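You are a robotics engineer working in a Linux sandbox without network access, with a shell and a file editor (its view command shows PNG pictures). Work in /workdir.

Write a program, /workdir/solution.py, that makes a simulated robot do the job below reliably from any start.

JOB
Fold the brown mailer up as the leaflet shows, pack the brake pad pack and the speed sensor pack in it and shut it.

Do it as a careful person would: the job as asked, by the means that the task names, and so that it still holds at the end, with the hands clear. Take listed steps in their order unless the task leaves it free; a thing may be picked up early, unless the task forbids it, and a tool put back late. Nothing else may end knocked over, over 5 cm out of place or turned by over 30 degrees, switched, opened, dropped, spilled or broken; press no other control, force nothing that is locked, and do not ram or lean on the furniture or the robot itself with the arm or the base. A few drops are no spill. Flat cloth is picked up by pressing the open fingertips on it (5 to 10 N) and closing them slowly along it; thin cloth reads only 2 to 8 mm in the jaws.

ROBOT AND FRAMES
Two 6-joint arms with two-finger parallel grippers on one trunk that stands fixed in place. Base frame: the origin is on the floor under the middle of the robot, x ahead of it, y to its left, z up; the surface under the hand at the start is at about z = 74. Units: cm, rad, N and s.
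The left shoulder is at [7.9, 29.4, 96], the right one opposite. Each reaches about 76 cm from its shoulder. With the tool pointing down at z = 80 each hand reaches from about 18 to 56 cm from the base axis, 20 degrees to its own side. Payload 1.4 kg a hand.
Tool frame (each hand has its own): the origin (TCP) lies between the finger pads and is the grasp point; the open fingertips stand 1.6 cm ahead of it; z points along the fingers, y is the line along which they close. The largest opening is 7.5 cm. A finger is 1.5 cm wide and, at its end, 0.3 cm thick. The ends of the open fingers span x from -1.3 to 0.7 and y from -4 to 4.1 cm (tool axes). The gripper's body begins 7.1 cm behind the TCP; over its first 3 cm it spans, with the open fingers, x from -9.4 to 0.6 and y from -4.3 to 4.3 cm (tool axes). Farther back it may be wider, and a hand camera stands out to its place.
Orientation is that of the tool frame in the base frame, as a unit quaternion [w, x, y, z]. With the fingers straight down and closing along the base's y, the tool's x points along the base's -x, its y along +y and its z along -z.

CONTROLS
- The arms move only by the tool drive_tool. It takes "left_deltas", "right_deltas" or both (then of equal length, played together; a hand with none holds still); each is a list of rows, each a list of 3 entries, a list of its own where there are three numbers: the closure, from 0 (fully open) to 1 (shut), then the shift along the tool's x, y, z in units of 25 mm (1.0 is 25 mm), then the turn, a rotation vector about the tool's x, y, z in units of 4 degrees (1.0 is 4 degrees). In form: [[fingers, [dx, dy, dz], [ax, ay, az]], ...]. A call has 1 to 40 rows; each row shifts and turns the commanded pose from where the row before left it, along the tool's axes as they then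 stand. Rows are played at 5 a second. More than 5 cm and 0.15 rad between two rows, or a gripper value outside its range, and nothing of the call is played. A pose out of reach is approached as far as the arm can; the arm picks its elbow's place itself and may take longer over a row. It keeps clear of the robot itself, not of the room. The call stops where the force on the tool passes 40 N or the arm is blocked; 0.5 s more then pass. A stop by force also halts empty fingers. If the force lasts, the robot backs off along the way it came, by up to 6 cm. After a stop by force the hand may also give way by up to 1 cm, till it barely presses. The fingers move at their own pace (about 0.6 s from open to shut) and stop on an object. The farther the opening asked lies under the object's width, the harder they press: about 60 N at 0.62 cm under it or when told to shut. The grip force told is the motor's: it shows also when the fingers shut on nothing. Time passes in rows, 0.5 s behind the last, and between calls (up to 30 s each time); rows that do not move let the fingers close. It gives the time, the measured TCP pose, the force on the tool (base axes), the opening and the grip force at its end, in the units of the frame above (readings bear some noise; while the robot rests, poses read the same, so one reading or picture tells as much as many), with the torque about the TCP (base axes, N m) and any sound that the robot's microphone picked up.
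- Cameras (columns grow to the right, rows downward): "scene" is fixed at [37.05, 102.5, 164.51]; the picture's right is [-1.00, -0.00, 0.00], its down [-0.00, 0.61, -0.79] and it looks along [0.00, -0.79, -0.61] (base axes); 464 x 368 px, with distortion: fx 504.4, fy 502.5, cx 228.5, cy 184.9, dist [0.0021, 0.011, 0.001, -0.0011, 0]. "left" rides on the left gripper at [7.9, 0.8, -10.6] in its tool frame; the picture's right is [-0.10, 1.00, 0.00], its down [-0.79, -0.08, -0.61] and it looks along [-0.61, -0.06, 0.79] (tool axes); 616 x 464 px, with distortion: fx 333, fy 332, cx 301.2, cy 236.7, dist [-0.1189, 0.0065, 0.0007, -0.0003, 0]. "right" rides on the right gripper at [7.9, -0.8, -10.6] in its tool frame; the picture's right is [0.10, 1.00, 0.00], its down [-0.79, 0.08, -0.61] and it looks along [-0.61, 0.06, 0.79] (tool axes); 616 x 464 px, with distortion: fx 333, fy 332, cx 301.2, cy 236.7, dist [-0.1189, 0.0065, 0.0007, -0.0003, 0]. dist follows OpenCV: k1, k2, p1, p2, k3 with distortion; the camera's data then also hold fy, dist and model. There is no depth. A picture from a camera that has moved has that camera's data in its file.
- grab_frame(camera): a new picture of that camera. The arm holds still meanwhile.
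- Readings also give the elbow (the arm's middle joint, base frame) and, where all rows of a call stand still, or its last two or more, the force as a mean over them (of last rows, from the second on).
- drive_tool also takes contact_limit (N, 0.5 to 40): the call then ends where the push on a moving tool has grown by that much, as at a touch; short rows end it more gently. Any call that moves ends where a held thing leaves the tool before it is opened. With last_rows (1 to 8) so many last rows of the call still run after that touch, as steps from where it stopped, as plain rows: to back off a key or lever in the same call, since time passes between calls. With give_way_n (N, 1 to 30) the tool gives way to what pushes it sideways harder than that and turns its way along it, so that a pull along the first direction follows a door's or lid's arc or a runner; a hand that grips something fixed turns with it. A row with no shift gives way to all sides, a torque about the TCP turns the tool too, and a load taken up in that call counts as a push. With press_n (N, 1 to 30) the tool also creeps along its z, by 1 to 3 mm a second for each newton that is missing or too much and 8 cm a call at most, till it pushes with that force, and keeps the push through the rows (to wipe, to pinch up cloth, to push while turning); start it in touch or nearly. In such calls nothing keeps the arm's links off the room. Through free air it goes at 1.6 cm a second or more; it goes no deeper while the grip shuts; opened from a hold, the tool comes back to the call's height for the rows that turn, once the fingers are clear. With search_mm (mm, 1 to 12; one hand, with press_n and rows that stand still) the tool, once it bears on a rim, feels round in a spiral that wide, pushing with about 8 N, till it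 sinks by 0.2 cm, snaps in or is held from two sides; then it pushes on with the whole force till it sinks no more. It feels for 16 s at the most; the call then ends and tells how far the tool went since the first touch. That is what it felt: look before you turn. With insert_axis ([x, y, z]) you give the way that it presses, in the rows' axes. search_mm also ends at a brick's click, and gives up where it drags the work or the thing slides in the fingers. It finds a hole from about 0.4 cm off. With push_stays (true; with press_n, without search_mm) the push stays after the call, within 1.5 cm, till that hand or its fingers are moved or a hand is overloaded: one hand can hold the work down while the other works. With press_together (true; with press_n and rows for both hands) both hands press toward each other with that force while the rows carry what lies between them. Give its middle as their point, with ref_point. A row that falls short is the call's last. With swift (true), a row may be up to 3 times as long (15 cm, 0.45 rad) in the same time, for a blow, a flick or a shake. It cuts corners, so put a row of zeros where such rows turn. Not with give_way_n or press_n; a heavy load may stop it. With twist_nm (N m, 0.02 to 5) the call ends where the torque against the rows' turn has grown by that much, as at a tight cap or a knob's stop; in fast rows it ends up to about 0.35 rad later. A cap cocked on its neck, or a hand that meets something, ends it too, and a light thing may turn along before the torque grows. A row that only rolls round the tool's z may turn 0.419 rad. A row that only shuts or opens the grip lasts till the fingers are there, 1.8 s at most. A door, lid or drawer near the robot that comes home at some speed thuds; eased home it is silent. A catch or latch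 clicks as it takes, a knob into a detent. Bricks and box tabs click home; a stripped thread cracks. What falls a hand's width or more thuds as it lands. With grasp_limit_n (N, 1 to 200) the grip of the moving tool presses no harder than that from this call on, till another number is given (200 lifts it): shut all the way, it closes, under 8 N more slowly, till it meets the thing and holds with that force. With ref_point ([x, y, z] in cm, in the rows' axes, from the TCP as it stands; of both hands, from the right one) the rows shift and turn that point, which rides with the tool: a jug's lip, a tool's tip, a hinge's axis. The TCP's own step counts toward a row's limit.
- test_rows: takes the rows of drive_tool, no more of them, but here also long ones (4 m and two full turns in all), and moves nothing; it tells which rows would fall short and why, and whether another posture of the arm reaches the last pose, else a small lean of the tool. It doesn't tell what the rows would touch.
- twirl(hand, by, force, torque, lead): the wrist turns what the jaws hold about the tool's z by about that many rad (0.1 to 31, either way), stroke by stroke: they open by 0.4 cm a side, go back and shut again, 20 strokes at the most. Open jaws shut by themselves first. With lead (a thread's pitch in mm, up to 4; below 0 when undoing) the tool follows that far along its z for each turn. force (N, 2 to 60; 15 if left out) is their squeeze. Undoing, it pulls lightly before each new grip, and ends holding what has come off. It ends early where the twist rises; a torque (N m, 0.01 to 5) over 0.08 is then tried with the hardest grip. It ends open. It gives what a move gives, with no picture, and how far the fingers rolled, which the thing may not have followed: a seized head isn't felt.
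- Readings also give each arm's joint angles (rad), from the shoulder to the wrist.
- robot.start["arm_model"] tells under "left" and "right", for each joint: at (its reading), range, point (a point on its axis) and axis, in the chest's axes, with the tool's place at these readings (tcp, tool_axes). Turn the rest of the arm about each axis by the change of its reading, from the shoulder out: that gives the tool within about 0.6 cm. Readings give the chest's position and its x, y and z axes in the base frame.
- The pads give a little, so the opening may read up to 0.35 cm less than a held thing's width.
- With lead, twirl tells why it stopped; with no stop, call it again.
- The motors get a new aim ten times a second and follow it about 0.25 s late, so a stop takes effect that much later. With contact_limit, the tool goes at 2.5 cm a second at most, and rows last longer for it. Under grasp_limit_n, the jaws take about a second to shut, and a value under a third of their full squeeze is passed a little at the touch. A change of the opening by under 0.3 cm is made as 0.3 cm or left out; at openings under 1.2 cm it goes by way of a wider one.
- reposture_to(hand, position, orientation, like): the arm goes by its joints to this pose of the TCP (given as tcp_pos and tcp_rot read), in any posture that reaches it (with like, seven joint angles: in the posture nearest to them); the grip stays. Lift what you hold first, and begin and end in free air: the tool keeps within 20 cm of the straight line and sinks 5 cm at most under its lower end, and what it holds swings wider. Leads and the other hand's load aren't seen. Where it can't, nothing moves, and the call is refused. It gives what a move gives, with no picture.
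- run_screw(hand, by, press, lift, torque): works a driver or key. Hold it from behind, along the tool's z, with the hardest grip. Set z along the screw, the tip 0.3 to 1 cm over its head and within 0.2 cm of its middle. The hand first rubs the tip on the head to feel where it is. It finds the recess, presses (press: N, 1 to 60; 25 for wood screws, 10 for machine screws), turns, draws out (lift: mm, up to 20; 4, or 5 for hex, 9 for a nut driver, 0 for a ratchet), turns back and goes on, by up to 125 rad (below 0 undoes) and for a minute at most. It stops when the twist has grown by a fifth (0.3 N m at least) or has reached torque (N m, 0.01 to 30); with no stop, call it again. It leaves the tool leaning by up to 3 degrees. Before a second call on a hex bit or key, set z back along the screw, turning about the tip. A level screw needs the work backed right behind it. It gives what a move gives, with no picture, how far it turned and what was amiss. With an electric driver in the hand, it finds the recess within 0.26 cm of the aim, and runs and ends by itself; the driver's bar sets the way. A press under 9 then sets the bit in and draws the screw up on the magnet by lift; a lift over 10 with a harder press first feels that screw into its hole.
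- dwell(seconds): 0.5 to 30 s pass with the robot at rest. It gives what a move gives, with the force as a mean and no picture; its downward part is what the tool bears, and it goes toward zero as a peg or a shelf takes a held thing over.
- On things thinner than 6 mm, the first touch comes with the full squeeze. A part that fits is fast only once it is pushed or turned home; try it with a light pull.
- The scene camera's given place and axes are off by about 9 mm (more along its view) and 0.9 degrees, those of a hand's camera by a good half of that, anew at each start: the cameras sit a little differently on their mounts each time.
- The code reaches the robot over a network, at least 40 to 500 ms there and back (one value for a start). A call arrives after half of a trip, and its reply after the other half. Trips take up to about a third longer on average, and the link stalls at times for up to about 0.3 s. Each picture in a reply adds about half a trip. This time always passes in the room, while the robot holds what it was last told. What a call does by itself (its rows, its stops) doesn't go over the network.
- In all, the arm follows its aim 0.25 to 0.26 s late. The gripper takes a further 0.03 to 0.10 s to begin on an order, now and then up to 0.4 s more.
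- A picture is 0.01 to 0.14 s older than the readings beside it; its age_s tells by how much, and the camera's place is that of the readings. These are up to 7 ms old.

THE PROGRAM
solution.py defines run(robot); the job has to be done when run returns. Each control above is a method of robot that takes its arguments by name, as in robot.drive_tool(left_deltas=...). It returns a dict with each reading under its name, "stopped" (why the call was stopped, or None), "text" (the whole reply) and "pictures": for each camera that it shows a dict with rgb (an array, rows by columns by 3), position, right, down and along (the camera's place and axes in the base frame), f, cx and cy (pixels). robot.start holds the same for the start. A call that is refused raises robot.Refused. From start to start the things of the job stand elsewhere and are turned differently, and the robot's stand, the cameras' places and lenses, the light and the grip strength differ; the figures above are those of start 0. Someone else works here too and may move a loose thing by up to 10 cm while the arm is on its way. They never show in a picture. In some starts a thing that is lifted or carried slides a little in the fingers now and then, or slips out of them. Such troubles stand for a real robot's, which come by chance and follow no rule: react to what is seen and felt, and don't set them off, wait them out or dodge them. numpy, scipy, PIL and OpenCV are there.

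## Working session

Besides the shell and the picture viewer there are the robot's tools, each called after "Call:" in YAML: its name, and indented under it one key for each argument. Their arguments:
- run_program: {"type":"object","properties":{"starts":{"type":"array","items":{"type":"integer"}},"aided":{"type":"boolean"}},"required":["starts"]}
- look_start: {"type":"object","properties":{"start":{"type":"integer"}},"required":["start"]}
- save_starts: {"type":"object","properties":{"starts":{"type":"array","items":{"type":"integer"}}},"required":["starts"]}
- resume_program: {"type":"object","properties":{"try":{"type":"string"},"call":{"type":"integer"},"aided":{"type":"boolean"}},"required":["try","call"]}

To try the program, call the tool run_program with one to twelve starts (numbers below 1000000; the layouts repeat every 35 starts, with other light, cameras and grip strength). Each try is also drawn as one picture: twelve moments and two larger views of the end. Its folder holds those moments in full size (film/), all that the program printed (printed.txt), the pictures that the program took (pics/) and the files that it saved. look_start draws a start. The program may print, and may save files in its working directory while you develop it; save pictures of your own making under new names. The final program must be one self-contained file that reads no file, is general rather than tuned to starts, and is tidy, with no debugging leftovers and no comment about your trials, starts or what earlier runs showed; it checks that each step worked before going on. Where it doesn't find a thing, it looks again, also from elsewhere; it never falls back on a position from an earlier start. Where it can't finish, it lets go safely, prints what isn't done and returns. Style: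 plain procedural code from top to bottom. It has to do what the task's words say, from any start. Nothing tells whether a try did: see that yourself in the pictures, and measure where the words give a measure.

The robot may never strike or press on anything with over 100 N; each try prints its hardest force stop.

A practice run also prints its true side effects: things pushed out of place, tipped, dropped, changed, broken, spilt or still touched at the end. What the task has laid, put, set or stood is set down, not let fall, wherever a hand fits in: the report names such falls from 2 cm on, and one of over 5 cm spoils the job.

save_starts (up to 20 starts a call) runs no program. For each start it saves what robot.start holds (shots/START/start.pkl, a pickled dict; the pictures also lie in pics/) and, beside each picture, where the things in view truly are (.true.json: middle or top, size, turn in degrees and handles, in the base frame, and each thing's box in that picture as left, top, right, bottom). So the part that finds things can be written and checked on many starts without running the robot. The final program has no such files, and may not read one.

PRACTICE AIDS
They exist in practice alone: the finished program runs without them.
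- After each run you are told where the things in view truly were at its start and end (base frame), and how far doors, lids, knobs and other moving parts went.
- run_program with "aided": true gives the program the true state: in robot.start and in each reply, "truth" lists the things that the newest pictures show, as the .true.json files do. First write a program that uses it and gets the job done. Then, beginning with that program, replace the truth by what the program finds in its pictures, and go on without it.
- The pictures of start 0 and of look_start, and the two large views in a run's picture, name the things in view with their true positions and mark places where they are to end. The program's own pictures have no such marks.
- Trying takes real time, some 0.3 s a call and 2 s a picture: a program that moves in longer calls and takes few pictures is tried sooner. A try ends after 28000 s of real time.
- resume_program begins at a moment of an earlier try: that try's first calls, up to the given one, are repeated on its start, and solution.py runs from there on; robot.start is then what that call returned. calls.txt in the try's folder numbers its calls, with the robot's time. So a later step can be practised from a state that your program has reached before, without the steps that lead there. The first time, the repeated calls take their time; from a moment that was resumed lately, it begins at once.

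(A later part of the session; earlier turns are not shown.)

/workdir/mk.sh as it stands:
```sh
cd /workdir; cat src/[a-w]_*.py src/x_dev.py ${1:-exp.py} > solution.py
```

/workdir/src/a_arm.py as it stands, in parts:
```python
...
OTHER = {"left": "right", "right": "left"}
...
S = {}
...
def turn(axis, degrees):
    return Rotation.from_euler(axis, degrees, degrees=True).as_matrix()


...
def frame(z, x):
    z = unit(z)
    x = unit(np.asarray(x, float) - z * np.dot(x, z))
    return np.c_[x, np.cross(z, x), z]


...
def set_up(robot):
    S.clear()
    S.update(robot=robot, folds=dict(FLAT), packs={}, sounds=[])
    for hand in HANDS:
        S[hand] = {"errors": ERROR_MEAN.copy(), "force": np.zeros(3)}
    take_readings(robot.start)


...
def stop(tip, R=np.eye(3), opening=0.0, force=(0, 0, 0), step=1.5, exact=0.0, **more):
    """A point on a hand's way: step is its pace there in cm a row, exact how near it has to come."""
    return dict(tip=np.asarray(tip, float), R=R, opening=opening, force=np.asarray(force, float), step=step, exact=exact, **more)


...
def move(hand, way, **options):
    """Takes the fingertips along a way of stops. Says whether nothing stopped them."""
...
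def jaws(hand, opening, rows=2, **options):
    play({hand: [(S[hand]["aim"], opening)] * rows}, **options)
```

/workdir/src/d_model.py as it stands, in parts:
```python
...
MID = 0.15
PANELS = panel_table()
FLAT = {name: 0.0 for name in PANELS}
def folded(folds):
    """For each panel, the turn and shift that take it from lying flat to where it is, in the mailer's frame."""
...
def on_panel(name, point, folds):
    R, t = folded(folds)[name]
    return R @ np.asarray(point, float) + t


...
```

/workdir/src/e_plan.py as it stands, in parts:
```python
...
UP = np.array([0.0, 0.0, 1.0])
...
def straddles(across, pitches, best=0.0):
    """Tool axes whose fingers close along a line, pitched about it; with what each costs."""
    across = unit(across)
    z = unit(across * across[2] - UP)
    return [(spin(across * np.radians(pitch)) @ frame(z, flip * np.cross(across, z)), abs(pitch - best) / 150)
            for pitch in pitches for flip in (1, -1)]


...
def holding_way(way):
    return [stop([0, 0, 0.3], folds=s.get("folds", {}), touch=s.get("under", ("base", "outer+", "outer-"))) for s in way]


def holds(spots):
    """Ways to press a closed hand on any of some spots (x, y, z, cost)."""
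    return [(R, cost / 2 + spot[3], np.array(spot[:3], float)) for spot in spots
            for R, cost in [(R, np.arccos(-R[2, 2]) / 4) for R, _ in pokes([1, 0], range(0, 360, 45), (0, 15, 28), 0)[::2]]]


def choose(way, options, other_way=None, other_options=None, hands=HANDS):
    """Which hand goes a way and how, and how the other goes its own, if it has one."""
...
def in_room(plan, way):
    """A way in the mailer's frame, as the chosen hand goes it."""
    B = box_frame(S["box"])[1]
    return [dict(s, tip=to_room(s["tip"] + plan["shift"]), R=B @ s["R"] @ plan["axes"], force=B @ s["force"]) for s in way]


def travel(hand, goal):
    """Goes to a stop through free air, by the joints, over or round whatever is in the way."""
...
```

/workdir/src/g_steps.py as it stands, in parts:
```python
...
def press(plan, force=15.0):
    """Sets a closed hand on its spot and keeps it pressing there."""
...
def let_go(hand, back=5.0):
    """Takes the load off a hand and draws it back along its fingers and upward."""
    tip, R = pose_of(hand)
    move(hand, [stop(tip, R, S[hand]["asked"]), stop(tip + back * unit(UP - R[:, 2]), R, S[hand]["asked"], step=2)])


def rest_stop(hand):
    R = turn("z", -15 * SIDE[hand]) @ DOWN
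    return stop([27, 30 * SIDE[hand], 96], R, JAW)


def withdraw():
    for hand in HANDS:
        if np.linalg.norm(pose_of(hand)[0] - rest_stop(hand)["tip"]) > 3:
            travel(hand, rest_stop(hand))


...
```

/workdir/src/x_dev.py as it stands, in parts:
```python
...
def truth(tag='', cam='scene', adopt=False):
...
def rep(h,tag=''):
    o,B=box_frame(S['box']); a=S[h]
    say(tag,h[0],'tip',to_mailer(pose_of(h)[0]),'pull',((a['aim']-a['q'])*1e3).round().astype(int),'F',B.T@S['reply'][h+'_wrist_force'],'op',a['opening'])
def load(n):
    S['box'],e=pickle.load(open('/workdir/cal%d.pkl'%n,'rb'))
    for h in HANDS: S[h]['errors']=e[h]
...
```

```bash
cd /workdir; cat src/b_cam.py src/c_calib.py src/d_model.py
```

```text
# ---------------------------------------------------------------- cameras

def project(view, points):
    d = (np.asarray(points, float) - view["p"]) @ view["R"]
    depth = np.maximum(d[..., 2], 1e-3)
    x, y = d[..., 0] / depth, d[..., 1] / depth
    k1, k2, p1, p2 = view["dist"][:4]
    r2 = np.minimum(x * x + y * y, 2.6)
    k = 1 + k1 * r2 + k2 * r2 * r2
    u = view["f"] * (x * k + 2 * p1 * x * y + p2 * (r2 + 2 * x * x)) + view["cx"]
    v = view["fy"] * (y * k + p1 * (r2 + 2 * y * y) + 2 * p2 * x * y) + view["cy"]
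    return np.clip(np.stack([u, v], -1), -1e4, 1e4)


def sample(image, uv, outside=np.nan):
    uv = np.asarray(uv, np.float32)
    return cv2.remap(image, uv[..., 0], uv[..., 1], cv2.INTER_LINEAR, borderValue=(outside,) * 4)


def mount(hand, errors):
    """The hand camera's place and axes in the tool frame."""
    along = unit([-0.609, -0.059 * SIDE[hand], 0.791])
    R = frame(along, [-0.097 * SIDE[hand], 0.995, 0.0])
    return np.array([7.9, 0.8 * SIDE[hand], -10.6]) + errors[6:9], spin(errors[9:12]) @ R


def camera_pose(view, errors=None):
    hand = view["camera"]
    errors = S[hand]["errors"] if errors is None else errors
    p, R = true_pose(hand, view["q"], view["lag"], errors)
    at, axes = mount(hand, errors)
    return p + R @ at, R @ axes


def look(camera):
    picture = S["robot"].grab_frame(camera=camera)["pictures"][camera]
    view = {"camera": camera, "rgb": np.asarray(picture["rgb"]), "f": picture["f"], "fy": picture.get("fy", picture["f"]),
            "cx": picture["cx"], "cy": picture["cy"], "dist": picture.get("dist", [0.0] * 5)}
    if camera in HANDS:
        view.update(q=S[camera]["q"].copy(), lag=S[camera]["lag"].copy(), opening=S[camera]["opening"])
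        view["p"], view["R"] = camera_pose(view)
    else:
        view["p"], view["R"] = np.array(picture["position"], float), frame(picture["along"], picture["right"])
    return view


# ---------------------------------------------------------------- the flat blank as a gauge for the arms

# Half of the blank's outline, in the mailer's frame: x along the front wall, y toward the lid.
OUTLINE = [(1.0, -11.37), (9, -11.37), (9, -11.2), (11.6, -11.05), (14.1, -9.65), (14.1, -6.1), (15.1, -5.8), (15.12, -5.42),
           (21.3, -5.1), (21.3, -4), (21.3, -3), (21.3, -2), (21.3, 2), (21.3, 3), (21.3, 4), (21.3, 5.1), (15.12, 5.42),
           (15.1, 5.8), (14.1, 6.1), (14.1, 9.65), (11.6, 11.05), (9, 11.2), (9.2, 11.9), (10.2, 12.55), (11.3, 13.7),
           (12.3, 15.05), (13, 16.3), (13, 20.05), (8.2, 21.7), (7.75, 22.43), (7.75, 25.2), (7.4, 26.4), (6.6, 27.25),
           (5.6, 27.5), (0, 27.5)]


def outline_points():
    points, normals = [], []
    for side in (1, -1):
        corners = np.array(OUTLINE) * [side, 1]
        for a, b in zip(corners[:-1], corners[1:]):
            length, along = np.linalg.norm(b - a), unit(b - a)
            if length > 1.4:
                for t in np.linspace(0.4, length - 0.4, int(length / 0.5)):
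                    points.append(np.r_[a + along * t, 0.3])
                    normals.append(side * np.array([along[1], -along[0], 0]))
    return np.array(points), np.array(normals)


def box_frame(box):
    return np.array([box[0], box[1], TABLE]), turn("z", box[2])


def camera_over_blank(view, box, reach):
    """The camera's pose in the flat blank's frame, from the outline in its picture, with its weight; or None."""
    origin, B = box_frame(box)
    p0, R0 = B.T @ (view["p"] - origin), B.T @ view["R"]
    image = np.log(cv2.GaussianBlur(view["rgb"].astype(np.float32), (0, 0), 0.7) + 8)
    light, warmth = image.mean(2), image[..., 0] - image[..., 2]
    dark = np.percentile(light, 80) - 0.9
    points, normals = outline_points()
    x, prior = np.zeros(6), np.diag(np.r_[[1 / 2.0 ** 2] * 3, [1 / 0.07 ** 2] * 3])

    def seen(x, where):
        return project(dict(view, p=p0 + x[:3], R=spin(x[3:]) @ R0), where)

    for span in [s for s in (40, 25, 14, 8, 5, 4, 4) if s <= reach]:
        uv = seen(x, points)
        along = seen(x, points + 0.05 * np.cross([0, 0, 1], normals)) - uv
        across = np.c_[along[:, 1], -along[:, 0]] / (np.linalg.norm(along, axis=1)[:, None] + 1e-9)
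        across *= np.sign(((seen(x, points + 0.05 * normals) - uv) * across).sum(1))[:, None]
        steps = np.arange(-span - 1.5, span + 1.6, 0.5)
        grid = uv[:, None] + steps[None, :, None] * across[:, None]
        warm, bright = sample(warmth, grid), sample(light, grid)
        drop = np.nan_to_num(warm[:, :-6] - warm[:, 6:]) * (bright[:, 6:] > dark)
        good = drop.max(1) > 0.18
        if good.sum() < 25:
            return None
        weight = np.maximum(drop - 0.6 * drop.max(1)[:, None], 0)
        weight *= np.abs(np.arange(drop.shape[1]) - drop.argmax(1)[:, None]) < 6
        found = (uv + ((weight * steps[3:-3]).sum(1) / (weight.sum(1) + 1e-9))[:, None] * across)[good]
        edge = points.copy()
        edge[((p0 + x[:3] - points) * normals).sum(1) > 0, 2] = 0.1

        def misses(x):
            return ((seen(x, edge[good]) - found) * across[good]).sum(1)

        for _ in range(3):
            miss, scale = misses(x), max(span / 6, 0.6)
            J = np.stack([(misses(x + 1e-4 * e) - miss) / 1e-4 for e in np.eye(6)], 1)
            w = 1 / (scale ** 2 + miss ** 2) / 4
            information = J.T @ (J * w[:, None]) + prior
            x = x - np.linalg.solve(information, J.T @ (w * miss) + prior @ x)
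    fitting = (np.abs(misses(x)) < 1.2).sum()
    if fitting < max(45, 0.6 * good.sum()):
        return None
    return {"p": p0 + x[:3], "R": spin(x[3:]) @ R0, "spread": np.linalg.inv(information), "count": fitting}


FINGER_ENDS = np.array([[0.45, -3.9, TIP], [0.45, 3.9, TIP]])


def finger_ends(hand, views):
    """Where the open fingers end in the hand's pictures, in which only they stay dark throughout."""
    gray = np.percentile([v["rgb"].mean(2) for v in views], 70, axis=0).astype(np.float32)
    at, axes = mount(hand, ERROR_MEAN)
    ends = []
    for u, v in project(dict(views[0], p=at, R=axes), FINGER_ENDS).astype(int):
        patch = cv2.resize(gray[v - 55:v + 75, u - 55:u + 55], None, fx=4, fy=4)
        ground, finger = np.percentile(patch, [70, 4])
        mask = cv2.morphologyEx((patch < finger + 0.45 * (ground - finger)).astype(np.uint8), cv2.MORPH_OPEN, np.ones((9, 9)))
        _, labels, stats, _ = cv2.connectedComponentsWithStats(mask)
        rows, columns = np.nonzero(labels == 1 + stats[1:, 4].argmax())
        ends.append([u - 55.5 + (columns[rows < rows.min() + 10].mean() + 0.5) / 4, v - 55.5 + rows.min() / 4])
    return np.array(ends)


def calibrate(sights, ends, box):
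    """Fits both arms' errors and the blank's pose to the camera poses seen; gives the pose."""
    size = len(ERROR_MEAN)
    for view, seen in sights:
        hand = view["camera"]
        p, R = forward(hand, view["q"])
        J = jacobian(hand, view["q"])
        J[:3] += np.cross(J[3:].T, R @ mount(hand, ERROR_MEAN)[0]).T
        J = np.kron(np.eye(2), turn("z", -box[2])) @ J
        noise = J @ np.diag((0.0008 + 0.6 * BACKLASH) ** 2) @ J.T + np.diag([0.03 ** 2] * 3 + [0.001 ** 2] * 3)
        seen["weight"] = np.linalg.inv(np.linalg.cholesky(seen["spread"] + noise))

    def misses(x):
        origin, B = box_frame(x[:3])
        errors = dict(zip(HANDS, x[3:].reshape(2, size)))
        out = [(errors[hand] - ERROR_MEAN) / ERROR_SPREAD for hand in HANDS]
        for view, seen in sights:
            p, R = camera_pose(view, errors[view["camera"]])
            out.append(seen["weight"] @ np.r_[B.T @ (p - origin) - seen["p"], cv2.Rodrigues(B.T @ R @ seen["R"].T)[0].ravel()])
        for hand, (view, uv) in ends.items():
            at, axes = mount(hand, errors[hand])
            out.append((project(dict(view, p=at, R=axes), FINGER_ENDS) - uv).ravel() / 0.5)
        return np.concatenate(out)

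    start = np.r_[box, S["left"]["errors"], S["right"]["errors"]]
    fit = least_squares(misses, start, x_scale=np.r_[1, 1, 1, ERROR_SPREAD, ERROR_SPREAD], loss="soft_l1", f_scale=2.5, max_nfev=12)
    for hand, errors in zip(HANDS, fit.x[3:].reshape(2, size)):
        S[hand]["errors"] = errors
    S["fit"] = fit
    return fit.x[:3]


# ---------------------------------------------------------------- the mailer

def panel_table():
    """Each panel's parent, a point on its crease, the way it points from there, and its corners, all lying flat."""
    def both(half):
        return half + [(-x, y) for x, y in half[::-1]]

    table = {"base": (None, (0, 0), (0, 1), both([(9.32, -5.65), (9.32, 5.65)])),
             "front": ("base", (0, -5.65), (0, -1), both([(9, -11.37), (9, -5.65)])),
             "back": ("base", (0, 5.65), (0, 1), both([(9, 5.65), (9, 11.45)])),
             "lid": ("back", (0, 11.45), (0, 1), both([(8.2, 11.45), (8.2, 22.43)])),
             "tuck": ("lid", (0, 22.43), (0, 1), both([(7.75, 22.43), (7.75, 25.2), (7.4, 26.4), (6.6, 27.25), (5.6, 27.5)]))}
    ear = [(9, 5.98), (14.1, 5.98), (14.1, 9.65), (11.6, 11.05), (9, 11.2)]
    for side, mark in ((1, "+"), (-1, "-")):
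        for name, parent, corners in (
                ("front ear", "front", [(x, -y) for x, y in ear]),
                ("back ear", "back", ear),
                ("wing", "lid", [(8.2, 11.7), (9.2, 11.9), (10.2, 12.55), (11.3, 13.7), (13, 16.2), (13, 20.05), (8.2, 21.7)]),
                ("outer", "base", [(9.32, -5.8), (15.12, -5.8), (15.12, 5.8), (9.32, 5.8)]),
                ("top", "outer" + mark, [(15.12, -5.42), (15.8, -5.42), (15.8, 5.42), (15.12, 5.42)]),
                ("inner", "top" + mark, [(15.8, -5.42), (21.3, -5.1), (21.3, 5.1), (15.8, 5.42)])):
            table[name + mark] = (parent, (side * corners[0][0], 0), (side, 0), [(side * x, y) for x, y in corners])
    panels = {}
    for name, (parent, crease, outward, corners) in table.items():
        corners = np.array(corners, float)
        sides = np.roll(corners, -1, 0) - corners
        normals = sides[:, ::-1] * [1, -1] / np.linalg.norm(sides, axis=1)[:, None]
        normals *= np.sign(((corners - corners.mean(0)) * normals).sum(1))[:, None]
        panels[name] = {"parent": parent, "crease": np.r_[crease, MID], "axis": np.cross(np.r_[outward, 0.0], [0, 0, 1.0]),
                        "corners": corners, "normals": normals, "limits": (corners * normals).sum(1)}
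    return panels


MID = 0.15
PANELS = panel_table()
FLAT = {name: 0.0 for name in PANELS}


def folded(folds):
    """For each panel, the turn and shift that take it from lying flat to where it is, in the mailer's frame."""
    places = {None: (np.eye(3), np.zeros(3))}
    for name, panel in PANELS.items():
        R, t = places[panel["parent"]]
        own = spin(panel["axis"] * np.radians(folds[name]))
        places[name] = (R @ own, t + R @ (panel["crease"] - own @ panel["crease"]))
    return places


def on_panel(name, point, folds):
    R, t = folded(folds)[name]
    return R @ np.asarray(point, float) + t


def gap_to_card(points, folds, skip=()):
    """How far points, in the mailer's frame, are from the nearest panel."""
    places, gap = folded(folds), np.full(points.shape[:-1], 99.0)
    for name, panel in PANELS.items():
        if name not in skip:
            local = (points - places[name][1]) @ places[name][0]
            beside = np.maximum((local[..., :2] @ panel["normals"].T - panel["limits"]).max(-1), 0)
            gap = np.minimum(gap, np.hypot(beside, local[..., 2] - MID) - MID)
    return gap


# ---------------------------------------------------------------- the arms' bulk, as balls (x, y, z, radius)

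def finger_balls():
    balls = []
    for depth, thick, back in ((0.2, 0.35, 0.7), (0.9, 0.5, 1.4), (1.7, 0.65, 2.2), (2.6, 0.9, 3.0), (3.6, 1.25, 4.0),
                               (4.8, 1.7, 5.2), (6.0, 2.3, 7.2), (7.2, 2.9, 9.4)):
        for x in np.linspace(0.65 - thick / 2, thick / 2 - back, min(int((back + 0.65) / 0.9) + 1, 4)):
            balls.append([x, thick / 2, TIP - depth, thick / 2])
    return np.array(balls)


FINGER = finger_balls()
BODY = np.array([[x, y, -8.1, 1.7] for x in (-8, -5.6, -3.2, -0.8) for y in (-3.2, 0, 3.2)]
                + [[-4.4, 0, -11, 3.1], [-4.4, 0, -14, 3.1], [8.8, 0, -11.8, 2.3], [5.5, 0, -13, 1.2], [2, 0, -13, 1.2]])


def arm_balls(hand, q, opening):
    """The balls of an arm, in the base frame, for any number of postures; the fingers' come first."""
    p, R = forward(hand, q)
    fingers = FINGER + [0, opening / 2, 0, 0]
    own = np.r_[fingers, fingers * [1, -1, 1, 1], BODY]
    centres = p[..., None, :] + own[:, :3] @ np.swapaxes(R, -1, -2)
    shoulder, elbow, knuckle, wrist = links(hand, q)
    hinge = about(2, q[..., 0])[..., 1]
    crook = elbow + 0.24 * np.cross(knuckle - elbow, hinge)
    chain = [wrist, wrist + 0.7 * np.cross(wrist - knuckle, hinge), elbow, (elbow + shoulder) / 2, 0.75 * elbow + 0.25 * shoulder]
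    chain += [knuckle + (crook - knuckle) * t for t in (0, 0.2, 0.4, 0.6, 0.8, 1)]
    return np.concatenate([centres, np.stack(chain, -2)], -2), np.r_[own[:, 3], [3.7] * len(chain)]
```

```bash
cd /workdir; cat src/e_plan.py src/g_steps.py src/x_dev.py exp.py
```

```text
# ---------------------------------------------------------------- choosing how the hands stand

UP = np.array([0.0, 0.0, 1.0])
FINGERS = 2 * len(FINGER)
TIPS = np.r_[np.tile(FINGER[:, 2] > -0.5, 2), np.zeros(len(BODY) + 11, bool)]
COARSE = np.r_[np.tile((FINGER[:, 2] > 1.2) | (FINGER[:, 2] < -2.5), 2), np.ones(len(BODY) + 11, bool)]


def to_room(point):
    origin, B = box_frame(S["box"])
    return origin + B @ np.asarray(point, float)


def to_mailer(points):
    origin, B = box_frame(S["box"])
    return (points - origin) @ B


def pokes(toward, spread, tilts, best):
    """Tool axes that point down and, tilted, toward a heading or beside it, at any roll; with what each costs."""
    options = []
    for tilt in tilts:
        for aside in spread if tilt else [0]:
            R = turn("z", np.degrees(np.arctan2(toward[1], toward[0])) + aside) @ turn("y", -tilt) @ DOWN
            options += [(R @ turn("z", roll), abs(tilt - best) / 150 + abs(aside) / 300) for roll in range(0, 360, 30)]
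    return options


def straddles(across, pitches, best=0.0):
    """Tool axes whose fingers close along a line, pitched about it; with what each costs."""
    across = unit(across)
    z = unit(across * across[2] - UP)
    return [(spin(across * np.radians(pitch)) @ frame(z, flip * np.cross(across, z)), abs(pitch - best) / 150)
            for pitch in pitches for flip in (1, -1)]


def clearance(centres, radii, folds, touching=()):
    """How clear an arm's balls are of the card, the table, the packs and the robot: 1 is ample, 0 touches."""
    local, fingers = to_mailer(centres), slice(0, FINGERS)
    ample = np.where(np.arange(len(radii)) < FINGERS, 0.5, 1.3)
    gap = np.concatenate([gap_to_card(local[..., fingers, :], folds, touching), gap_to_card(local[..., FINGERS:, :], folds)], -1)
    gap = np.minimum(gap, np.where(TIPS, 99, local[..., 2]))
    chest = np.linalg.norm(np.maximum(np.abs(centres - [0, 0, 86.5]) - [13.5, 40, 3], 0), axis=-1)
    gap = np.minimum(gap, chest - 1.0)
    for pack in S["packs"].values():
        if "pack" not in touching:
            near = (centres - [pack["x"], pack["y"], TABLE + 0.85]) @ turn("z", pack["yaw"])
            gap = np.minimum(gap, np.linalg.norm(np.maximum(np.abs(near) - np.array(pack["size"]) / 2, 0), axis=-1) - 0.5)
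    return ((gap - radii) / ample).min(-1)


def gap_between(a, a_radii, b, b_radii):
    a, b = a[..., COARSE, :], b[..., COARSE, :]
    squares = (a ** 2).sum(-1)[..., :, None] + (b ** 2).sum(-1)[..., None, :] - 2 * a @ np.swapaxes(b, -1, -2)
    return (np.sqrt(np.maximum(squares, 0)) - a_radii[COARSE, None] - b_radii[COARSE]).min((-1, -2))


def rate(hand, way, options, keep):
    """The best of the options (axes, cost, shift) for a hand to go a way: (score, axes, shift, balls at each stop)."""
    origin, B = box_frame(S["box"])
    axes, costs = np.array([o[0] for o in options]), np.array([o[1] for o in options])
    shifts = np.array([o[2] if len(o) > 2 else np.zeros(3) for o in options])
    postures, score = [], np.ones(len(options))
    for s in way:
        R = B @ s["R"] @ axes
        q, room = inverse(hand, origin + (s["tip"] + shifts) @ B.T - TIP * R[..., 2], R)
        postures.append(q)
        score = np.minimum(score, (room - 0.03) / 0.15)
    alive, balls = np.nonzero(score > 0)[0], []
    if not len(alive):
        return []
    for s, q in zip(way, postures):
        balls.append(arm_balls(hand, q[alive], s["opening"]))
        score[alive] = np.minimum(score[alive], clearance(*balls[-1], dict(S["folds"], **s.get("folds", {})), s.get("touch", ())))
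    centres = np.stack([b[0] for b in balls], 1).astype(np.float32)
    order = [k for k in np.argsort(costs[alive] - score[alive])[:keep] if score[alive[k]] > 0]
    return [dict(score=score[alive[k]], cost=costs[alive[k]], axes=axes[alive[k]], shift=shifts[alive[k]], balls=centres[k],
                 radii=balls[0][1]) for k in order]


def holding_way(way):
    return [stop([0, 0, 0.3], folds=s.get("folds", {}), touch=s.get("under", ("base", "outer+", "outer-"))) for s in way]


def holds(spots):
    """Ways to press a closed hand on any of some spots (x, y, z, cost)."""
    return [(R, cost / 2 + spot[3], np.array(spot[:3], float)) for spot in spots
            for R, cost in [(R, np.arccos(-R[2, 2]) / 4) for R, _ in pokes([1, 0], range(0, 360, 45), (0, 15, 28), 0)[::2]]]


def choose(way, options, other_way=None, other_options=None, hands=HANDS):
    """Which hand goes a way and how, and how the other goes its own, if it has one."""
    best, plan = -9.0, None
    for hand in hands:
        firsts = rate(hand, way, options, 40)
        seconds = rate(OTHER[hand], other_way, other_options, 250) if firsts and other_way else []
        for first in firsts:
            if first["score"] - first["cost"] <= best:
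                break
            if not other_way:
                best, plan = first["score"] - first["cost"], dict(first, hand=hand)
            elif seconds:
                apart = gap_between(first["balls"], first["radii"], np.array([s["balls"] for s in seconds]), seconds[0]["radii"]).min(1)
                score = np.minimum(np.minimum([s["score"] for s in seconds], (apart - 1.5) / 4), first["score"])
                total = np.where(score > 0, score - first["cost"] - [s["cost"] for s in seconds], -9)
                if total.max() > best:
                    k = total.argmax()
                    best, plan = total[k], dict(first, hand=hand, score=score[k], other=dict(seconds[k], hand=OTHER[hand]))
    if plan is None:
        raise Hitch("the hands find no room for this")
    dev_plan(plan)
    return plan


def in_room(plan, way):
    """A way in the mailer's frame, as the chosen hand goes it."""
    B = box_frame(S["box"])[1]
    return [dict(s, tip=to_room(s["tip"] + plan["shift"]), R=B @ s["R"] @ plan["axes"], force=B @ s["force"]) for s in way]


def travel(hand, goal):
    """Goes to a stop through free air, by the joints, over or round whatever is in the way."""
    arm, other = S[hand], S[OTHER[hand]]
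    start, end = arm["q"], within_limits(joints_for(hand, goal["tip"] - TIP * goal["R"][:, 2], goal["R"])[0])
    obstacle = arm_balls(OTHER[hand], other["q"], other["opening"])
    opening = max(arm["asked"], goal["opening"])
    chance, best, t = np.random.default_rng(0), (-99.0, None), np.linspace(0, 1, 12)[:, None]
    for attempt in range(80):
        lift = np.array([0, -0.12 * min(attempt, 3 + attempt % 3), 0, 0, 0, 0])
        vias = [within_limits(q + lift + chance.normal(0, [0.3, 0.15, 0.15, 0.2, 0.2, 0.3]) * (attempt > 5)) for q in (start, end)]
        corners = [start] + vias + [end]
        path = np.concatenate([a + (b - a) * t for a, b in zip(corners[:-1], corners[1:])])
        centres, radii = arm_balls(hand, path + deflection(start, arm["errors"]), opening)
        clear = np.minimum(clearance(centres, radii + arm.get("load", 0.0) * TIPS, S["folds"]) / 2.5,
                           gap_between(centres, radii, *obstacle) / 4)
        tips = forward(hand, path)[0]
        needed = np.minimum(min(clear[0], 1) + np.linalg.norm(tips - tips[0], axis=1) / 8 - 0.15,
                            min(clear[-1], 1) + np.linalg.norm(tips - tips[-1], axis=1) / 8 - 0.15)
        margin = (clear - np.minimum(needed, 1)).min()
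        if margin > best[0]:
            best = margin, corners
        if margin >= 0:
            break
    dev_travel(hand, attempt, best[0])
    route = []
    for a, b in zip(best[1][:-1], best[1][1:]):
        rows = int(np.ceil(max(np.linalg.norm(forward(hand, a)[0] - forward(hand, b)[0]) / 3.5, np.abs(a - b).max() / 0.125)))
        route += [(a + (b - a) * k / rows, arm["asked"], np.zeros(3)) for k in range(1, rows + 1)]
    route.append((end, goal["opening"], np.zeros(3)))
    if not play({hand: against_friction(hand, route)}):
        raise Hitch("the %s arm was stopped on its way" % hand)
    if goal["exact"]:
        settle(hand, goal)


# ---------------------------------------------------------------- strokes

def press(plan, force=15.0):
    """Sets a closed hand on its spot and keeps it pressing there."""
    way = in_room(plan, [stop([0, 0, 4]), stop([0, 0, 1.1], exact=0.25), stop([0, 0, 0.3], step=0.3),
                         stop([0, 0, 0.3], force=[0, 0, -force])])
    travel(plan["hand"], way[0])
    if not move(plan["hand"], way[1:]):
        raise Hitch("the hold on the mailer was stopped")


def let_go(hand, back=5.0):
    """Takes the load off a hand and draws it back along its fingers and upward."""
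    tip, R = pose_of(hand)
    move(hand, [stop(tip, R, S[hand]["asked"]), stop(tip + back * unit(UP - R[:, 2]), R, S[hand]["asked"], step=2)])


def rest_stop(hand):
    R = turn("z", -15 * SIDE[hand]) @ DOWN
    return stop([27, 30 * SIDE[hand], 96], R, JAW)


def withdraw():
    for hand in HANDS:
        if np.linalg.norm(pose_of(hand)[0] - rest_stop(hand)["tip"]) > 3:
            travel(hand, rest_stop(hand))


def stroke(way, options, spots=None):
    """One hand goes a way in the mailer's frame, while the other holds the mailer down on one of some spots."""
    plan = choose(way, options, holding_way(way) if spots else None, holds(spots) if spots else None)
    hand, way = plan["hand"], in_room(plan, way)
    if spots:
        press(plan["other"])
    travel(hand, way[0])
    done = move(hand, way[1:])
    if spots:
        let_go(OTHER[hand])
    withdraw()
    return done


def lift_edge(edge, inward, radius, angle, folds, spots):
    """Presses one pad against a flat panel's edge and takes the edge up with it, far enough to leave a bend."""
    inward, edge = np.r_[inward, 0.0], np.r_[edge, 0.0]
    across = inward * np.cos(0.2) + UP * np.sin(0.2)
    pad, touch, gape = edge + 1.6 * across, tuple(PANELS), 3.2
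    way = [stop(pad - 0.9 * inward + 3 * UP, opening=gape),
           stop(pad - 0.6 * inward + 0.7 * UP, opening=gape, exact=0.12, touch=touch),
           stop(pad - 0.6 * inward - 0.05 * UP, opening=gape, step=0.3, touch=touch),
           stop(pad, opening=gape, force=8 * inward - 2 * UP, step=0.3, touch=touch, pause=True)]
    for share in (0.33, 0.67, 1.0):
        a = np.radians(angle * share)
        way.append(stop(pad + radius * (inward * (1 - np.cos(a)) + UP * np.sin(a)), opening=gape, step=0.7, touch=touch,
                        force=8 * (inward * np.cos(a) - UP * np.sin(a)) + 2.5 * UP, folds={n: f * share for n, f in folds.items()}))
    way.append(stop(way[-1]["tip"] - 2.5 * inward, opening=gape, touch=touch, folds=way[-1]["folds"]))
    way.append(stop(way[-1]["tip"] + 4 * UP, opening=gape, touch=touch, folds=way[-1]["folds"]))
    return stroke(way, straddles(across, range(-30, 31, 10)), spots)


import pickle, time
np.set_printoptions(precision=2, suppress=True, linewidth=200)
NAMES={'front wall':'front','back wall':'back','lid':'lid','tuck flap':'tuck'}
for w,m in (('right','+'),('left','-')):
    NAMES.update({w+' front ear':'front ear'+m,w+' back ear':'back ear'+m,w+' lid wing':'wing'+m,w+' outer wall':'outer'+m,w+' wall top':'top'+m,w+' inner wall':'inner'+m})
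def say(*a): print('t%.0f'%S['reply']['t'],*a)
def dev_reply(reply):
    if reply['stopped'] or 'out of reach' in reply['text']:
        say('STOP',(reply['stopped'] or '')[:150],[l[-110:] for l in reply['text'].split('\n') if 'reach' in l])
    for l in reply['text'].split('\n'):
        if any(w in l for w in ('sound','heard','click','thud','microphone')): say('SOUND',l[:150])
def ang(R): return 'tilt%.0f az%.0f x%s'%(np.degrees(np.arccos(np.clip(-R[2,2],-1,1))),np.degrees(np.arctan2(R[1,2],R[0,2])),R[:,0].round(1))
def dev_plan(p):
    o=p.get('other')
    if 'reply' in S: say('plan',p['hand'],'%.2f'%p['score'],ang(p['axes']),'| other %s %s'%(o['shift'],ang(o['axes'])) if o else '')
def dev_travel(hand,n,m):
    if m<0: say('travel',hand,n,'%.2f'%m)
def read_truth(r):
    return {t['name'].replace('brown mailer ','').replace('brown mailer','base'):t for t in r.get('truth',[])}
def truth(tag='', cam='scene', adopt=False):
    T=read_truth(S['robot'].grab_frame(camera=cam))
    f={NAMES[n]:t['now'] for n,t in T.items() if n in NAMES}
    b=T.get('base')
    say('  TRUTH',tag,(b['centre'],b['yaw'],b['tilt']) if b else None,' '.join('%s=%.0f'%(n,a) for n,a in sorted(f.items()) if abs(a)>.6))
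    if adopt:
        S['folds'].update(f)
        if b: S['box']=np.r_[b['centre'][:2],b['yaw']]
        for n,t in T.items():
            if n.endswith('pack'): S['packs'][n]=dict(x=t['centre'][0],y=t['centre'][1],yaw=t['yaw'],size=t['size'])
    return T
def rep(h,tag=''):
    o,B=box_frame(S['box']); a=S[h]
    say(tag,h[0],'tip',to_mailer(pose_of(h)[0]),'pull',((a['aim']-a['q'])*1e3).round().astype(int),'F',B.T@S['reply'][h+'_wrist_force'],'op',a['opening'])
def load(n):
    S['box'],e=pickle.load(open('/workdir/cal%d.pkl'%n,'rb'))
    for h in HANDS: S[h]['errors']=e[h]
def dev_stop(h,goal):
    if S.get('verbose'):
        rep(h,'%s'%to_mailer(goal['tip']))
        if S['verbose']>2 and goal.get('touch'): truth(cam=h)
def run(robot):
    set_up(robot); load(0); b=S['box']; truth(adopt=True); S['box']=b
    withdraw()
    inward=np.array([0,1.,0]); edge=np.array([4,-11.37,0])
    first=True
    def front():
        return read_truth(robot.grab_frame(camera='left'))['front wall']['now']
    for tilt,gape,N,D,degs in ((5,4.2,6,18,(5,10,15,20,30)),(8,3.2,8,3,(5,8,4,2)),(8,3.2,6,5,(5,10,15,20,30))):
        t=np.radians(tilt)
        across=inward*np.cos(t)+UP*np.sin(t); pad=edge+gape/2*across; touch=tuple(PANELS)
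        way=[stop(pad-.9*inward+3*UP,opening=gape),stop(pad-.3*inward+.7*UP,opening=gape,exact=.1,touch=touch),
             stop(pad-.3*inward-.1*UP,opening=gape,step=.3,touch=touch,pause=1),stop(pad-.3*inward,opening=gape,force=-D*UP,step=.3,touch=touch,pause=1),
             stop(pad,opening=gape,force=(N+.3*D)*inward-D*UP,step=.3,touch=touch,pause=1),stop(pad,opening=gape,force=N*inward-3*UP,step=.3,touch=touch,pause=1)]
        if first:
            plan=choose(way,straddles(across,[0]),holding_way(way),holds([(4,3,0,0)])); press(plan['other'],22); first=False
        plan['axes']=[R for R,_ in straddles(across,[0]) if R[0,0]>0][0]
        w=in_room(plan,way); travel('left',w[0])
        for s in w[1:]:
            move('left',[s]); print('  pad',to_mailer(pose_of('left')[0])-gape/2*across,ang(box_frame(b)[1].T@pose_of('left')[1]),front())
        for deg in degs:
            a=np.radians(deg)
            move('left',in_room(plan,[stop(pad+5.72*(inward*(1-np.cos(a))+UP*np.sin(a)),opening=gape,force=N*inward+(min(deg/3,5)-N*np.sin(a))*UP)]))
            f=front()
            p=to_mailer(pose_of('left')[0])-gape/2*across
            print('   ',deg,'tip',p,'front',f,'edge z %.2f'%(5.72*np.sin(np.radians(f))))
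            if f<1 and deg>5: break
        p,R=pose_of('left')
        move('left',[stop(p,R,gape),stop(to_room(to_mailer(p)-1.5*inward),R,gape)]); print('released',front())
        let_go('left',3)
        if front()>5: break
    truth()
```

```bash
cd /workdir; cat mos.py top.py lib0.py tr.py; python3 mos.py 2 800 start0/pics/000_scene.png start0/pics/000_left.png start0/pics/000_right.png shots/10/pics/000_scene.png; ls shots/0 shots/0/pics
```

```text
import sys,glob
from PIL import Image,ImageDraw
# usage: mos.py cols width files...
cols=int(sys.argv[1]); w=int(sys.argv[2]); fs=sys.argv[3:]
h=int(w*464/616)
M=Image.new('RGB',(cols*w,h*((len(fs)+cols-1)//cols)))
for i,f in enumerate(fs):
    im=Image.open(f).convert('RGB')
    if 'left.png' in f or 'right.png' in f: im=im.rotate(180)
    im=im.resize((w,h),Image.LANCZOS); ImageDraw.Draw(im).text((3,3),f.split('/')[-1],fill=(255,255,0))
    M.paste(im,((i%cols)*w,(i//cols)*h))
M.save('/workdir/v/a.png')
from tr import *
from PIL import Image
ims=[]
for i in range(20):
    s,th=start(i); pic=s['pictures']['scene']
    s_=2.2
    im=rectify(pic,np.array([95.,70,74]),np.array([0,-1.,0]),np.array([-1.,0,0]),(0,140),(0,95),s_).copy()
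    px=lambda p:(int((70-p[1])*s_),int((95-p[0])*s_))
    for x in (20,40,60,80): cv2.line(im,px((x,70)),px((x,-70)),(0,255,0),1) if x in(20,60) else None
    for y in (30,-30): cv2.circle(im,px((6,y)),3,(255,255,0),-1)
    cv2.line(im,px((0,0)),px((95,0)),(0,255,0),1)
    c,a=truth_pose(th)
    O=np.array([(9,-11.4),(14.1,-10),(14.1,-6),(21.3,-5),(21.3,5),(14.1,6),(14.1,10),(9,11.4),(13,16),(13,20),(8,22),(7,27.5)])
    O=np.r_[O,O[::-1]*[-1,1]]; Rm=np.array([[np.cos(a),-np.sin(a)],[np.sin(a),np.cos(a)]])
    cv2.polylines(im,[np.array([px(p) for p in O@Rm.T+c[:2]])],True,(255,0,255),1)
    for t in th:
        if t['name'].endswith('pack'): cv2.circle(im,px(t['centre']),6,(255,0,0) if 'brake' in t['name'] else (0,0,255),1)
    cv2.putText(im,str(i),(3,14),0,.55,(255,255,0),2)
    ims.append(im)
M=np.vstack([np.hstack(ims[r*4:r*4+4]) for r in range(5)])
Image.fromarray(M).save('v/a.png'); print(M.shape)
import numpy as np, pickle, os, time
from scipy.spatial.transform import Rotation as Rot
np.set_printoptions(precision=2,suppress=True,linewidth=200)
def q2R(q): return Rot.from_quat([q[1],q[2],q[3],q[0]]).as_matrix()
DOWN=np.diag([-1.,1,-1])
def E(seq,*a): return Rot.from_euler(seq,a if len(a)>1 else a[0],degrees=True).as_matrix()
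class W: pass
def init(robot):
    W.robot=robot; W.st=robot.start; W.cmd={}; W.g={}; W.log=[]
    for h in ('left','right'):
        W.cmd[h]=meas(h); W.g[h]=1-W.st[h+'_opening']/7.5
def meas(h): return np.array(W.st[h+'_tcp_pos']),q2R(W.st[h+'_tcp_rot'])
def rows_to(p0,R0,p,R,g,v=3,w=0.12,n=None):
    rv=Rot.from_matrix(R0.T@R).as_rotvec()
    n=n or int(max(np.linalg.norm(p-p0)/v,np.linalg.norm(rv)/w,0))+1
    return [[g,((R0@Rot.from_rotvec(rv*i/n).as_matrix()).T@(p-p0)/n/2.5).tolist(),(rv/n/np.radians(4)).tolist()] for i in range(n)]
def drive(**k):
    W.st=W.robot.drive_tool(**k); return W.st
def go(h,p,R,g=None,v=3,w=0.12,frm='meas',**k):
    p=np.array(p,float)
    if g is not None: W.g[h]=g
    p0,R0=meas(h) if frm=='meas' else W.cmd[h]
    drive(**{h+'_deltas':rows_to(p0,R0,p,R,W.g[h],v,w)},**k)
    W.cmd[h]=(p,R)
    rep(h)
def rep(h,tag=''):
    p,R=meas(h); pc,Rc=W.cmd[h]
    print(tag,h,'t',W.st['t'],'p',p,'err',p-pc,'rot',np.degrees(Rot.from_matrix(R@Rc.T).as_rotvec()),'F',W.st[h+'_wrist_force'],'op',W.st[h+'_opening'],W.st['stopped'] or '',[l for l in W.st['text'].split('\n') if 'reach' in l or 'sound' in l])
def grab(c):
    r=W.robot.grab_frame(camera=c); W.log.append((c,dict(W.st),r)); return r
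def save(): pickle.dump(W.log,open('log.pkl','wb'))
SIDE={'left':1,'right':-1}
def ik(h,p,R):
    w=np.asarray(p,float)-16.63*R[:,2]-4.4*R[:,0]-[6,30*SIDE[h],96]
    az=np.arctan2(w[1],w[0]); c,s=np.cos(az),np.sin(az)
    M=np.array([[c,s,0],[-s,c,0],[0,0,1]])@R@DOWN
    a=np.arctan2(M[0,2],M[2,2]); b=-np.arcsin(np.clip(M[1,2],-1,1)); r=np.arctan2(M[1,0],M[1,1])
    u=np.hypot(w[0],w[1])-2+7.4*np.sin(a); v=w[2]+7.4*np.cos(a); d=np.hypot(u,v)
    e=np.arccos(np.clip((d*d-26.4**2-25.22**2)/(2*26.4*25.22),-1,1))
    q2=np.arctan2(u,v)-np.arctan2(25.22*np.sin(e),26.4+25.22*np.cos(e)); q3=e+0.2402
    q4=a-q2-q3+np.pi
    q=np.array([az,q2,q3,q4,b,r])
    return q,min((51.62-d)/10,1.536-abs(q4),1.536-abs(b),2.06-abs(r),3.05-q3,2.06-q2)
def frame(z,x):
    z=np.array(z,float);z/=np.linalg.norm(z);x=np.array(x,float);x-=z*(x@z);x/=np.linalg.norm(x)
    return np.c_[x,np.cross(z,x),z]
def path(h,pts,g=None,v=3,w=0.12,**k):
    if g is not None: W.g[h]=g
    rows=[];p0,R0=W.cmd[h]
    for p,R in pts:
        p=np.array(p,float); rows+=rows_to(p0,R0,p,R,W.g[h],v,w); p0,R0=p,R
    for i in range(0,len(rows),40): drive(**{h+'_deltas':rows[i:i+40]},**k)
    W.cmd[h]=(p0,R0); rep(h)
def mv(h,p,R,g=None,**k): path(h,[(p,R)],g,**k)
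def fk(h,q):
    az,q2,q3,q4,b,r=q; a=q2+q3+q4-np.pi; f=q2+q3-0.2402
    rad=2+26.4*np.sin(q2)+25.22*np.sin(f)-7.4*np.sin(a); z=26.4*np.cos(q2)+25.22*np.cos(f)-7.4*np.cos(a)
    R=Rot.from_euler('ZYX',[az,a,b]).as_matrix()@Rot.from_euler('z',r).as_matrix()@DOWN
    return np.array([6+rad*np.cos(az),30*SIDE[h]+rad*np.sin(az),96+z])+16.63*R[:,2]+4.4*R[:,0],R
def jmv(h,p,R,g=None,**k):
    q0,_=ik(h,*W.cmd[h]); q1,m=ik(h,p,R)
    if m<0: print('INFEASIBLE',h,p,q1,m)
    n=int(np.abs(q1-q0).max()/0.09)+1
    path(h,[fk(h,q0+(q1-q0)*(i+1)/n) for i in range(n)],g,v=4.5,w=0.145,**k)
def hold(h,n=2,g=None,**k):
    if g is not None: W.g[h]=g
    drive(**{h+'_deltas':[[W.g[h],[0,0,0],[0,0,0]]]*n},**k)
import cv2
def project(pic,P):
    d=np.asarray(P,float)-pic['position']; z=d@np.array(pic['along'])
    x=d@np.array(pic['right'])/z; y=d@np.array(pic['down'])/z
    k1,k2,p1,p2,_=pic['dist']; r2=np.minimum(x*x+y*y,2.6); k=1+k1*r2+k2*r2*r2
    u=pic['f']*(x*k+2*p1*x*y+p2*(r2+2*x*x))+pic['cx']; v=pic['fy']*(y*k+p1*(r2+2*y*y)+2*p2*x*y)+pic['cy']
    return np.stack([np.where(z>0,u,-1e4),np.where(z>0,v,-1e4)],-1)
def rectify(pic,o,a,b,ra,rb,s):
    A,B=np.meshgrid(np.arange(*ra,1/s),np.arange(*rb,1/s))
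    uv=project(pic,np.asarray(o)+A[...,None]*a+B[...,None]*b).astype(np.float32)
    return cv2.remap(pic['rgb'],uv[...,0],uv[...,1],cv2.INTER_CUBIC)
def truth(cam='scene',show=True):
    r=grab(cam); T={t['name'].replace('brown mailer ','').replace('brown mailer','base'):t for t in r.get('truth',[])}
    ab=lambda n:''.join(w[0] for w in n.split()).upper()
    if show and 'base' in T: print('   TRUTH',T['base']['centre'],T['base']['yaw'],T['base']['tilt'],' '.join('%s=%.0f'%(ab(n),T[n]['now']) for n in sorted(T) if abs(T[n].get('now',0))>0.5))
    return T
def setbox(c,yaw): W.c=np.array([c[0],c[1],74.0]); W.B=E('z',yaw)
def P(x,y,z): return W.c+W.B@np.array([x,y,z],float)
def F(z,x): return W.B@frame(z,x)
def tip(p,R,y=0): return (np.asarray(p)-R@np.array([0,y,1.6]),R)
from lib0 import *
import json
def truth_pose(things):
    T={t['name']:t for t in things}
    m=T['brown mailer'];c=np.array(m['centre']);a=np.radians(m['yaw'])
    num=den=0
    for nm,loc in (('lid',(0,11.45)),('tuck flap',(0,22.43)),('left inner wall',(-15.8,0)),('right inner wall',(15.8,0))):
        t=T.get('brown mailer '+nm)
        if t and abs(t['now'])<.5 and abs(t['pivot'][2]-74.1)<.15:
            v=np.array(t['pivot'])-c; w=loc[0]**2+loc[1]**2
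            num+=w*((np.arctan2(v[1],v[0])-np.arctan2(loc[1],loc[0])-a+np.pi)%(2*np.pi)-np.pi); den+=w
    return c,a+(num/den if den else 0)
def start(i):
    s=pickle.load(open(f'/workdir/shots/{i}/start.pkl','rb'))
    th=sum((json.load(open(f'/workdir/shots/{i}/pics/000_{c}.true.json'))['things'] for c in ('scene','left','right')),[])
    return s,th
shots/0:
pics
start.pkl

shots/0/pics:
000_left.json
000_left.png
000_left.true.json
000_right.json
000_right.png
000_right.true.json
000_scene.json
000_scene.png
000_scene.true.json
```

View /workdir/v/a.png

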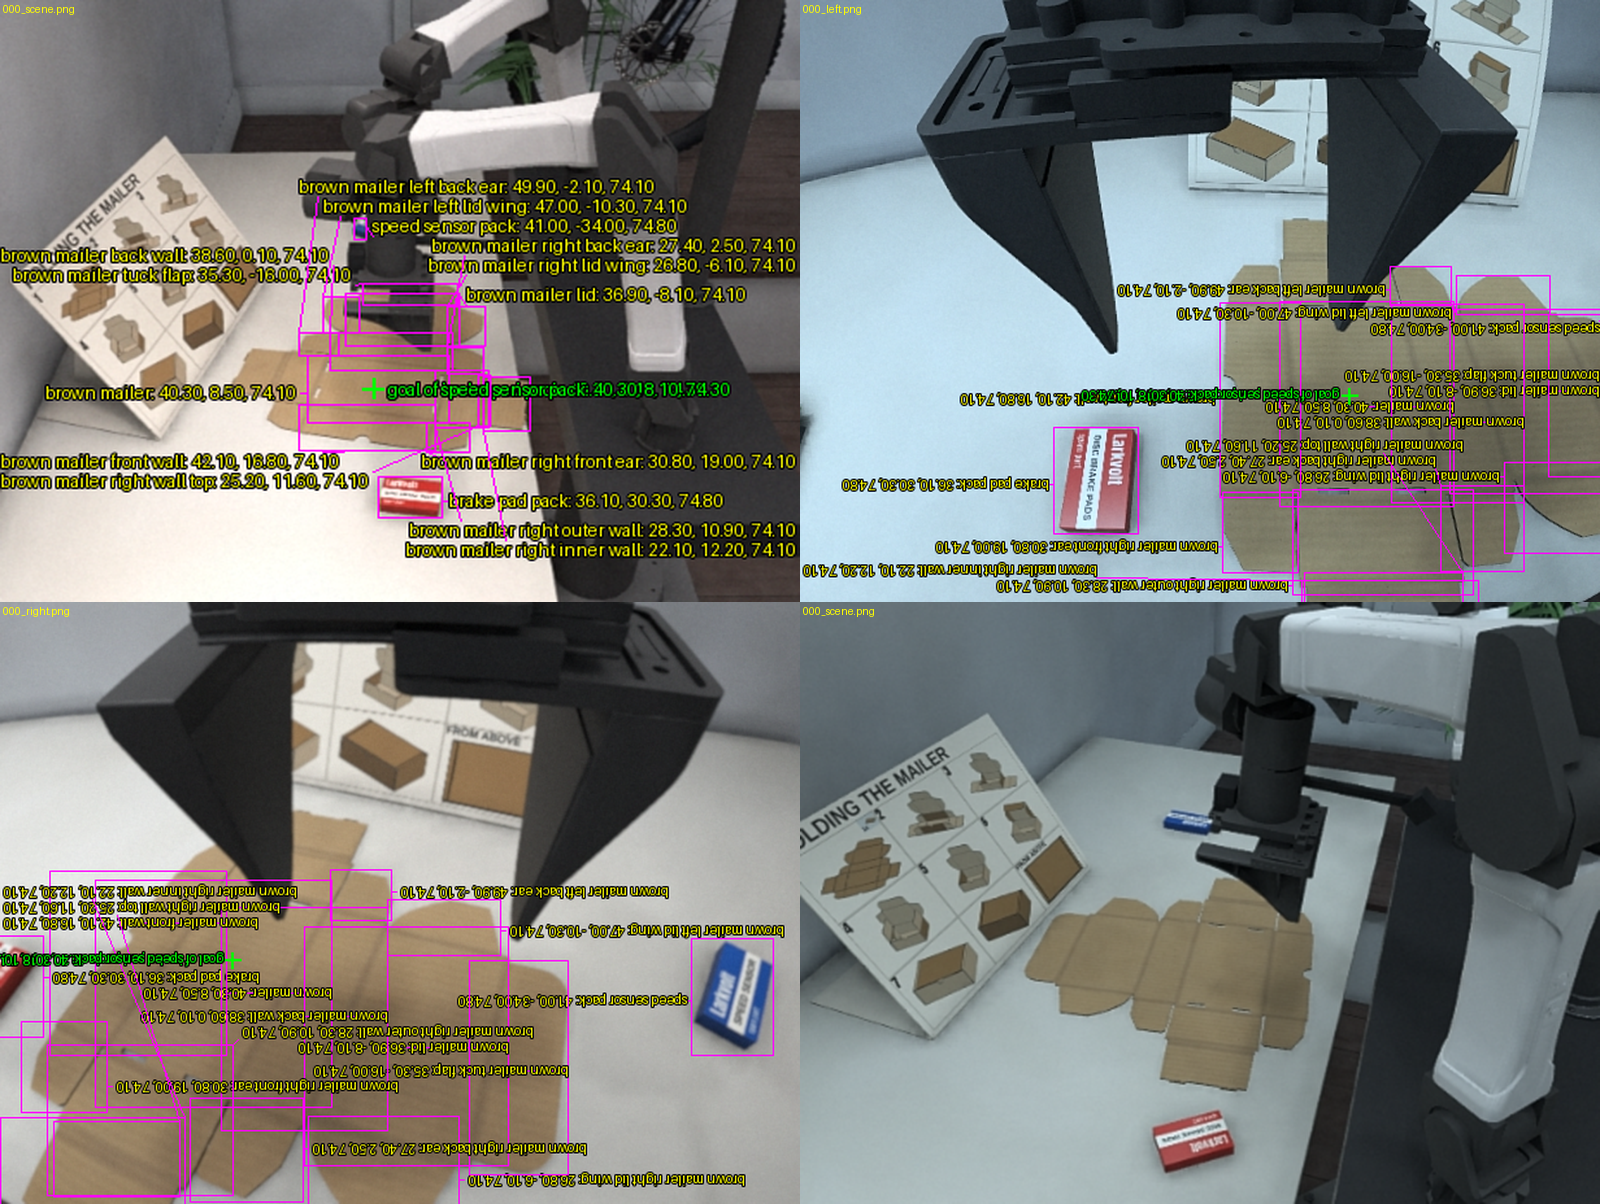

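```bash
cd /workdir; python3 - <<'E'
s=open('src/d_model.py').read()
s=s.replace('"base": (None, (0, 0), (0, 1),','"base": (None, (0, 5.65), (0, -1),')
open('src/d_model.py','w').write(s)
E
cat > exp.py <<'E'
ALL=tuple(PANELS)
def grips(inward, pitches, best=0.0):
    z=np.r_[inward,0.0]
    return [(turn('z',p)@frame(z,flip*np.cross(UP,z)),abs(p-best)/150) for p in pitches for flip in (1,-1)]
def riding(name, point, folds, **more):
    R,t=folded(dict(S['folds'],**folds))[name]
    return stop(R@np.asarray(point,float)+t,R,folds=folds,**more)
def run(robot):
    set_up(robot); load(0); b=S['box']; truth(adopt=True); S['box']=b
    withdraw()
    inward=np.array([0,1.,0]); x0=4; gape=3.2; N=7
    edge=np.array([x0,-11.37,0]); across=inward*np.cos(.2)+UP*np.sin(.2); off=gape/2*across; pad=edge+off
    way=[stop(pad-.9*inward+3*UP,opening=gape),stop(pad-.6*inward+.7*UP,opening=gape,exact=.12,touch=ALL),
         stop(pad-.6*inward-.1*UP,opening=gape,step=.3,touch=ALL,pause=1),stop(pad,opening=gape,force=N*inward-2*UP,step=.3,touch=ALL,pause=1)]
    for a in (4,8,14,21,28,35,42):
        f={'base':a,'back':a,'front':min(a/3,5)}
        R=folded(dict(FLAT,**f))['base'][0]
        way.append(stop(on_panel('front',edge,dict(FLAT,**f))+off,opening=gape,force=R@(N*inward+min(a/8,2)*UP),step=.8,touch=ALL,folds=f,pause=1))
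    way.append(stop(way[-1]['tip']-R@(1.5*inward),opening=gape,touch=ALL,folds=f))
    way.append(stop(way[-1]['tip']-3*inward,opening=gape,touch=ALL,folds=f))
    for s in way: s['under']=('back','base')
    plan=choose(way,straddles(across,range(-30,31,10)),holding_way(way),holds([(x0,8,0,0)]))
    hand=plan['hand']; press(plan['other'],20)
    w=in_room(plan,way); travel(hand,w[0])
    for s in w[1:]:
        move(hand,[s]); rep(hand); T=truth(cam=hand)
    T=truth(); rho=T['back wall']['now']
    S['folds'].update(base=rho,back=rho)
    f={'base':rho,'back':rho}
    way=[riding('front',[x0,-13.5,MID],f,opening=4.5),riding('front',[x0,-7.8,MID],f,opening=4.5,exact=.15,touch=ALL)]
    for base,front in ((rho/2,45-rho/2),(0,55),(0,70),(0,85),(0,95),(0,104)):
        way.append(riding('front',[x0,-7.8,MID],{'base':base,'back':rho,'front':front},touch=ALL,force=-4*UP*(base==0),step=1))
    plan=choose(way,grips([0,1],range(-30,31,10)),hands=[hand])
    w=in_room(plan,way); travel(hand,w[0]); move(hand,w[1:2]); truth(cam=hand)
    jaws(hand,0,4); rep(hand); truth(cam=hand)
    let_go(OTHER[hand]); travel(OTHER[hand],rest_stop(OTHER[hand])); truth()
    for s in w[2:]:
        move(hand,[s]); rep(hand); truth()
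    jaws(hand,3.5,3); truth()
E
sh mk.sh
```

```text
(no output)
```

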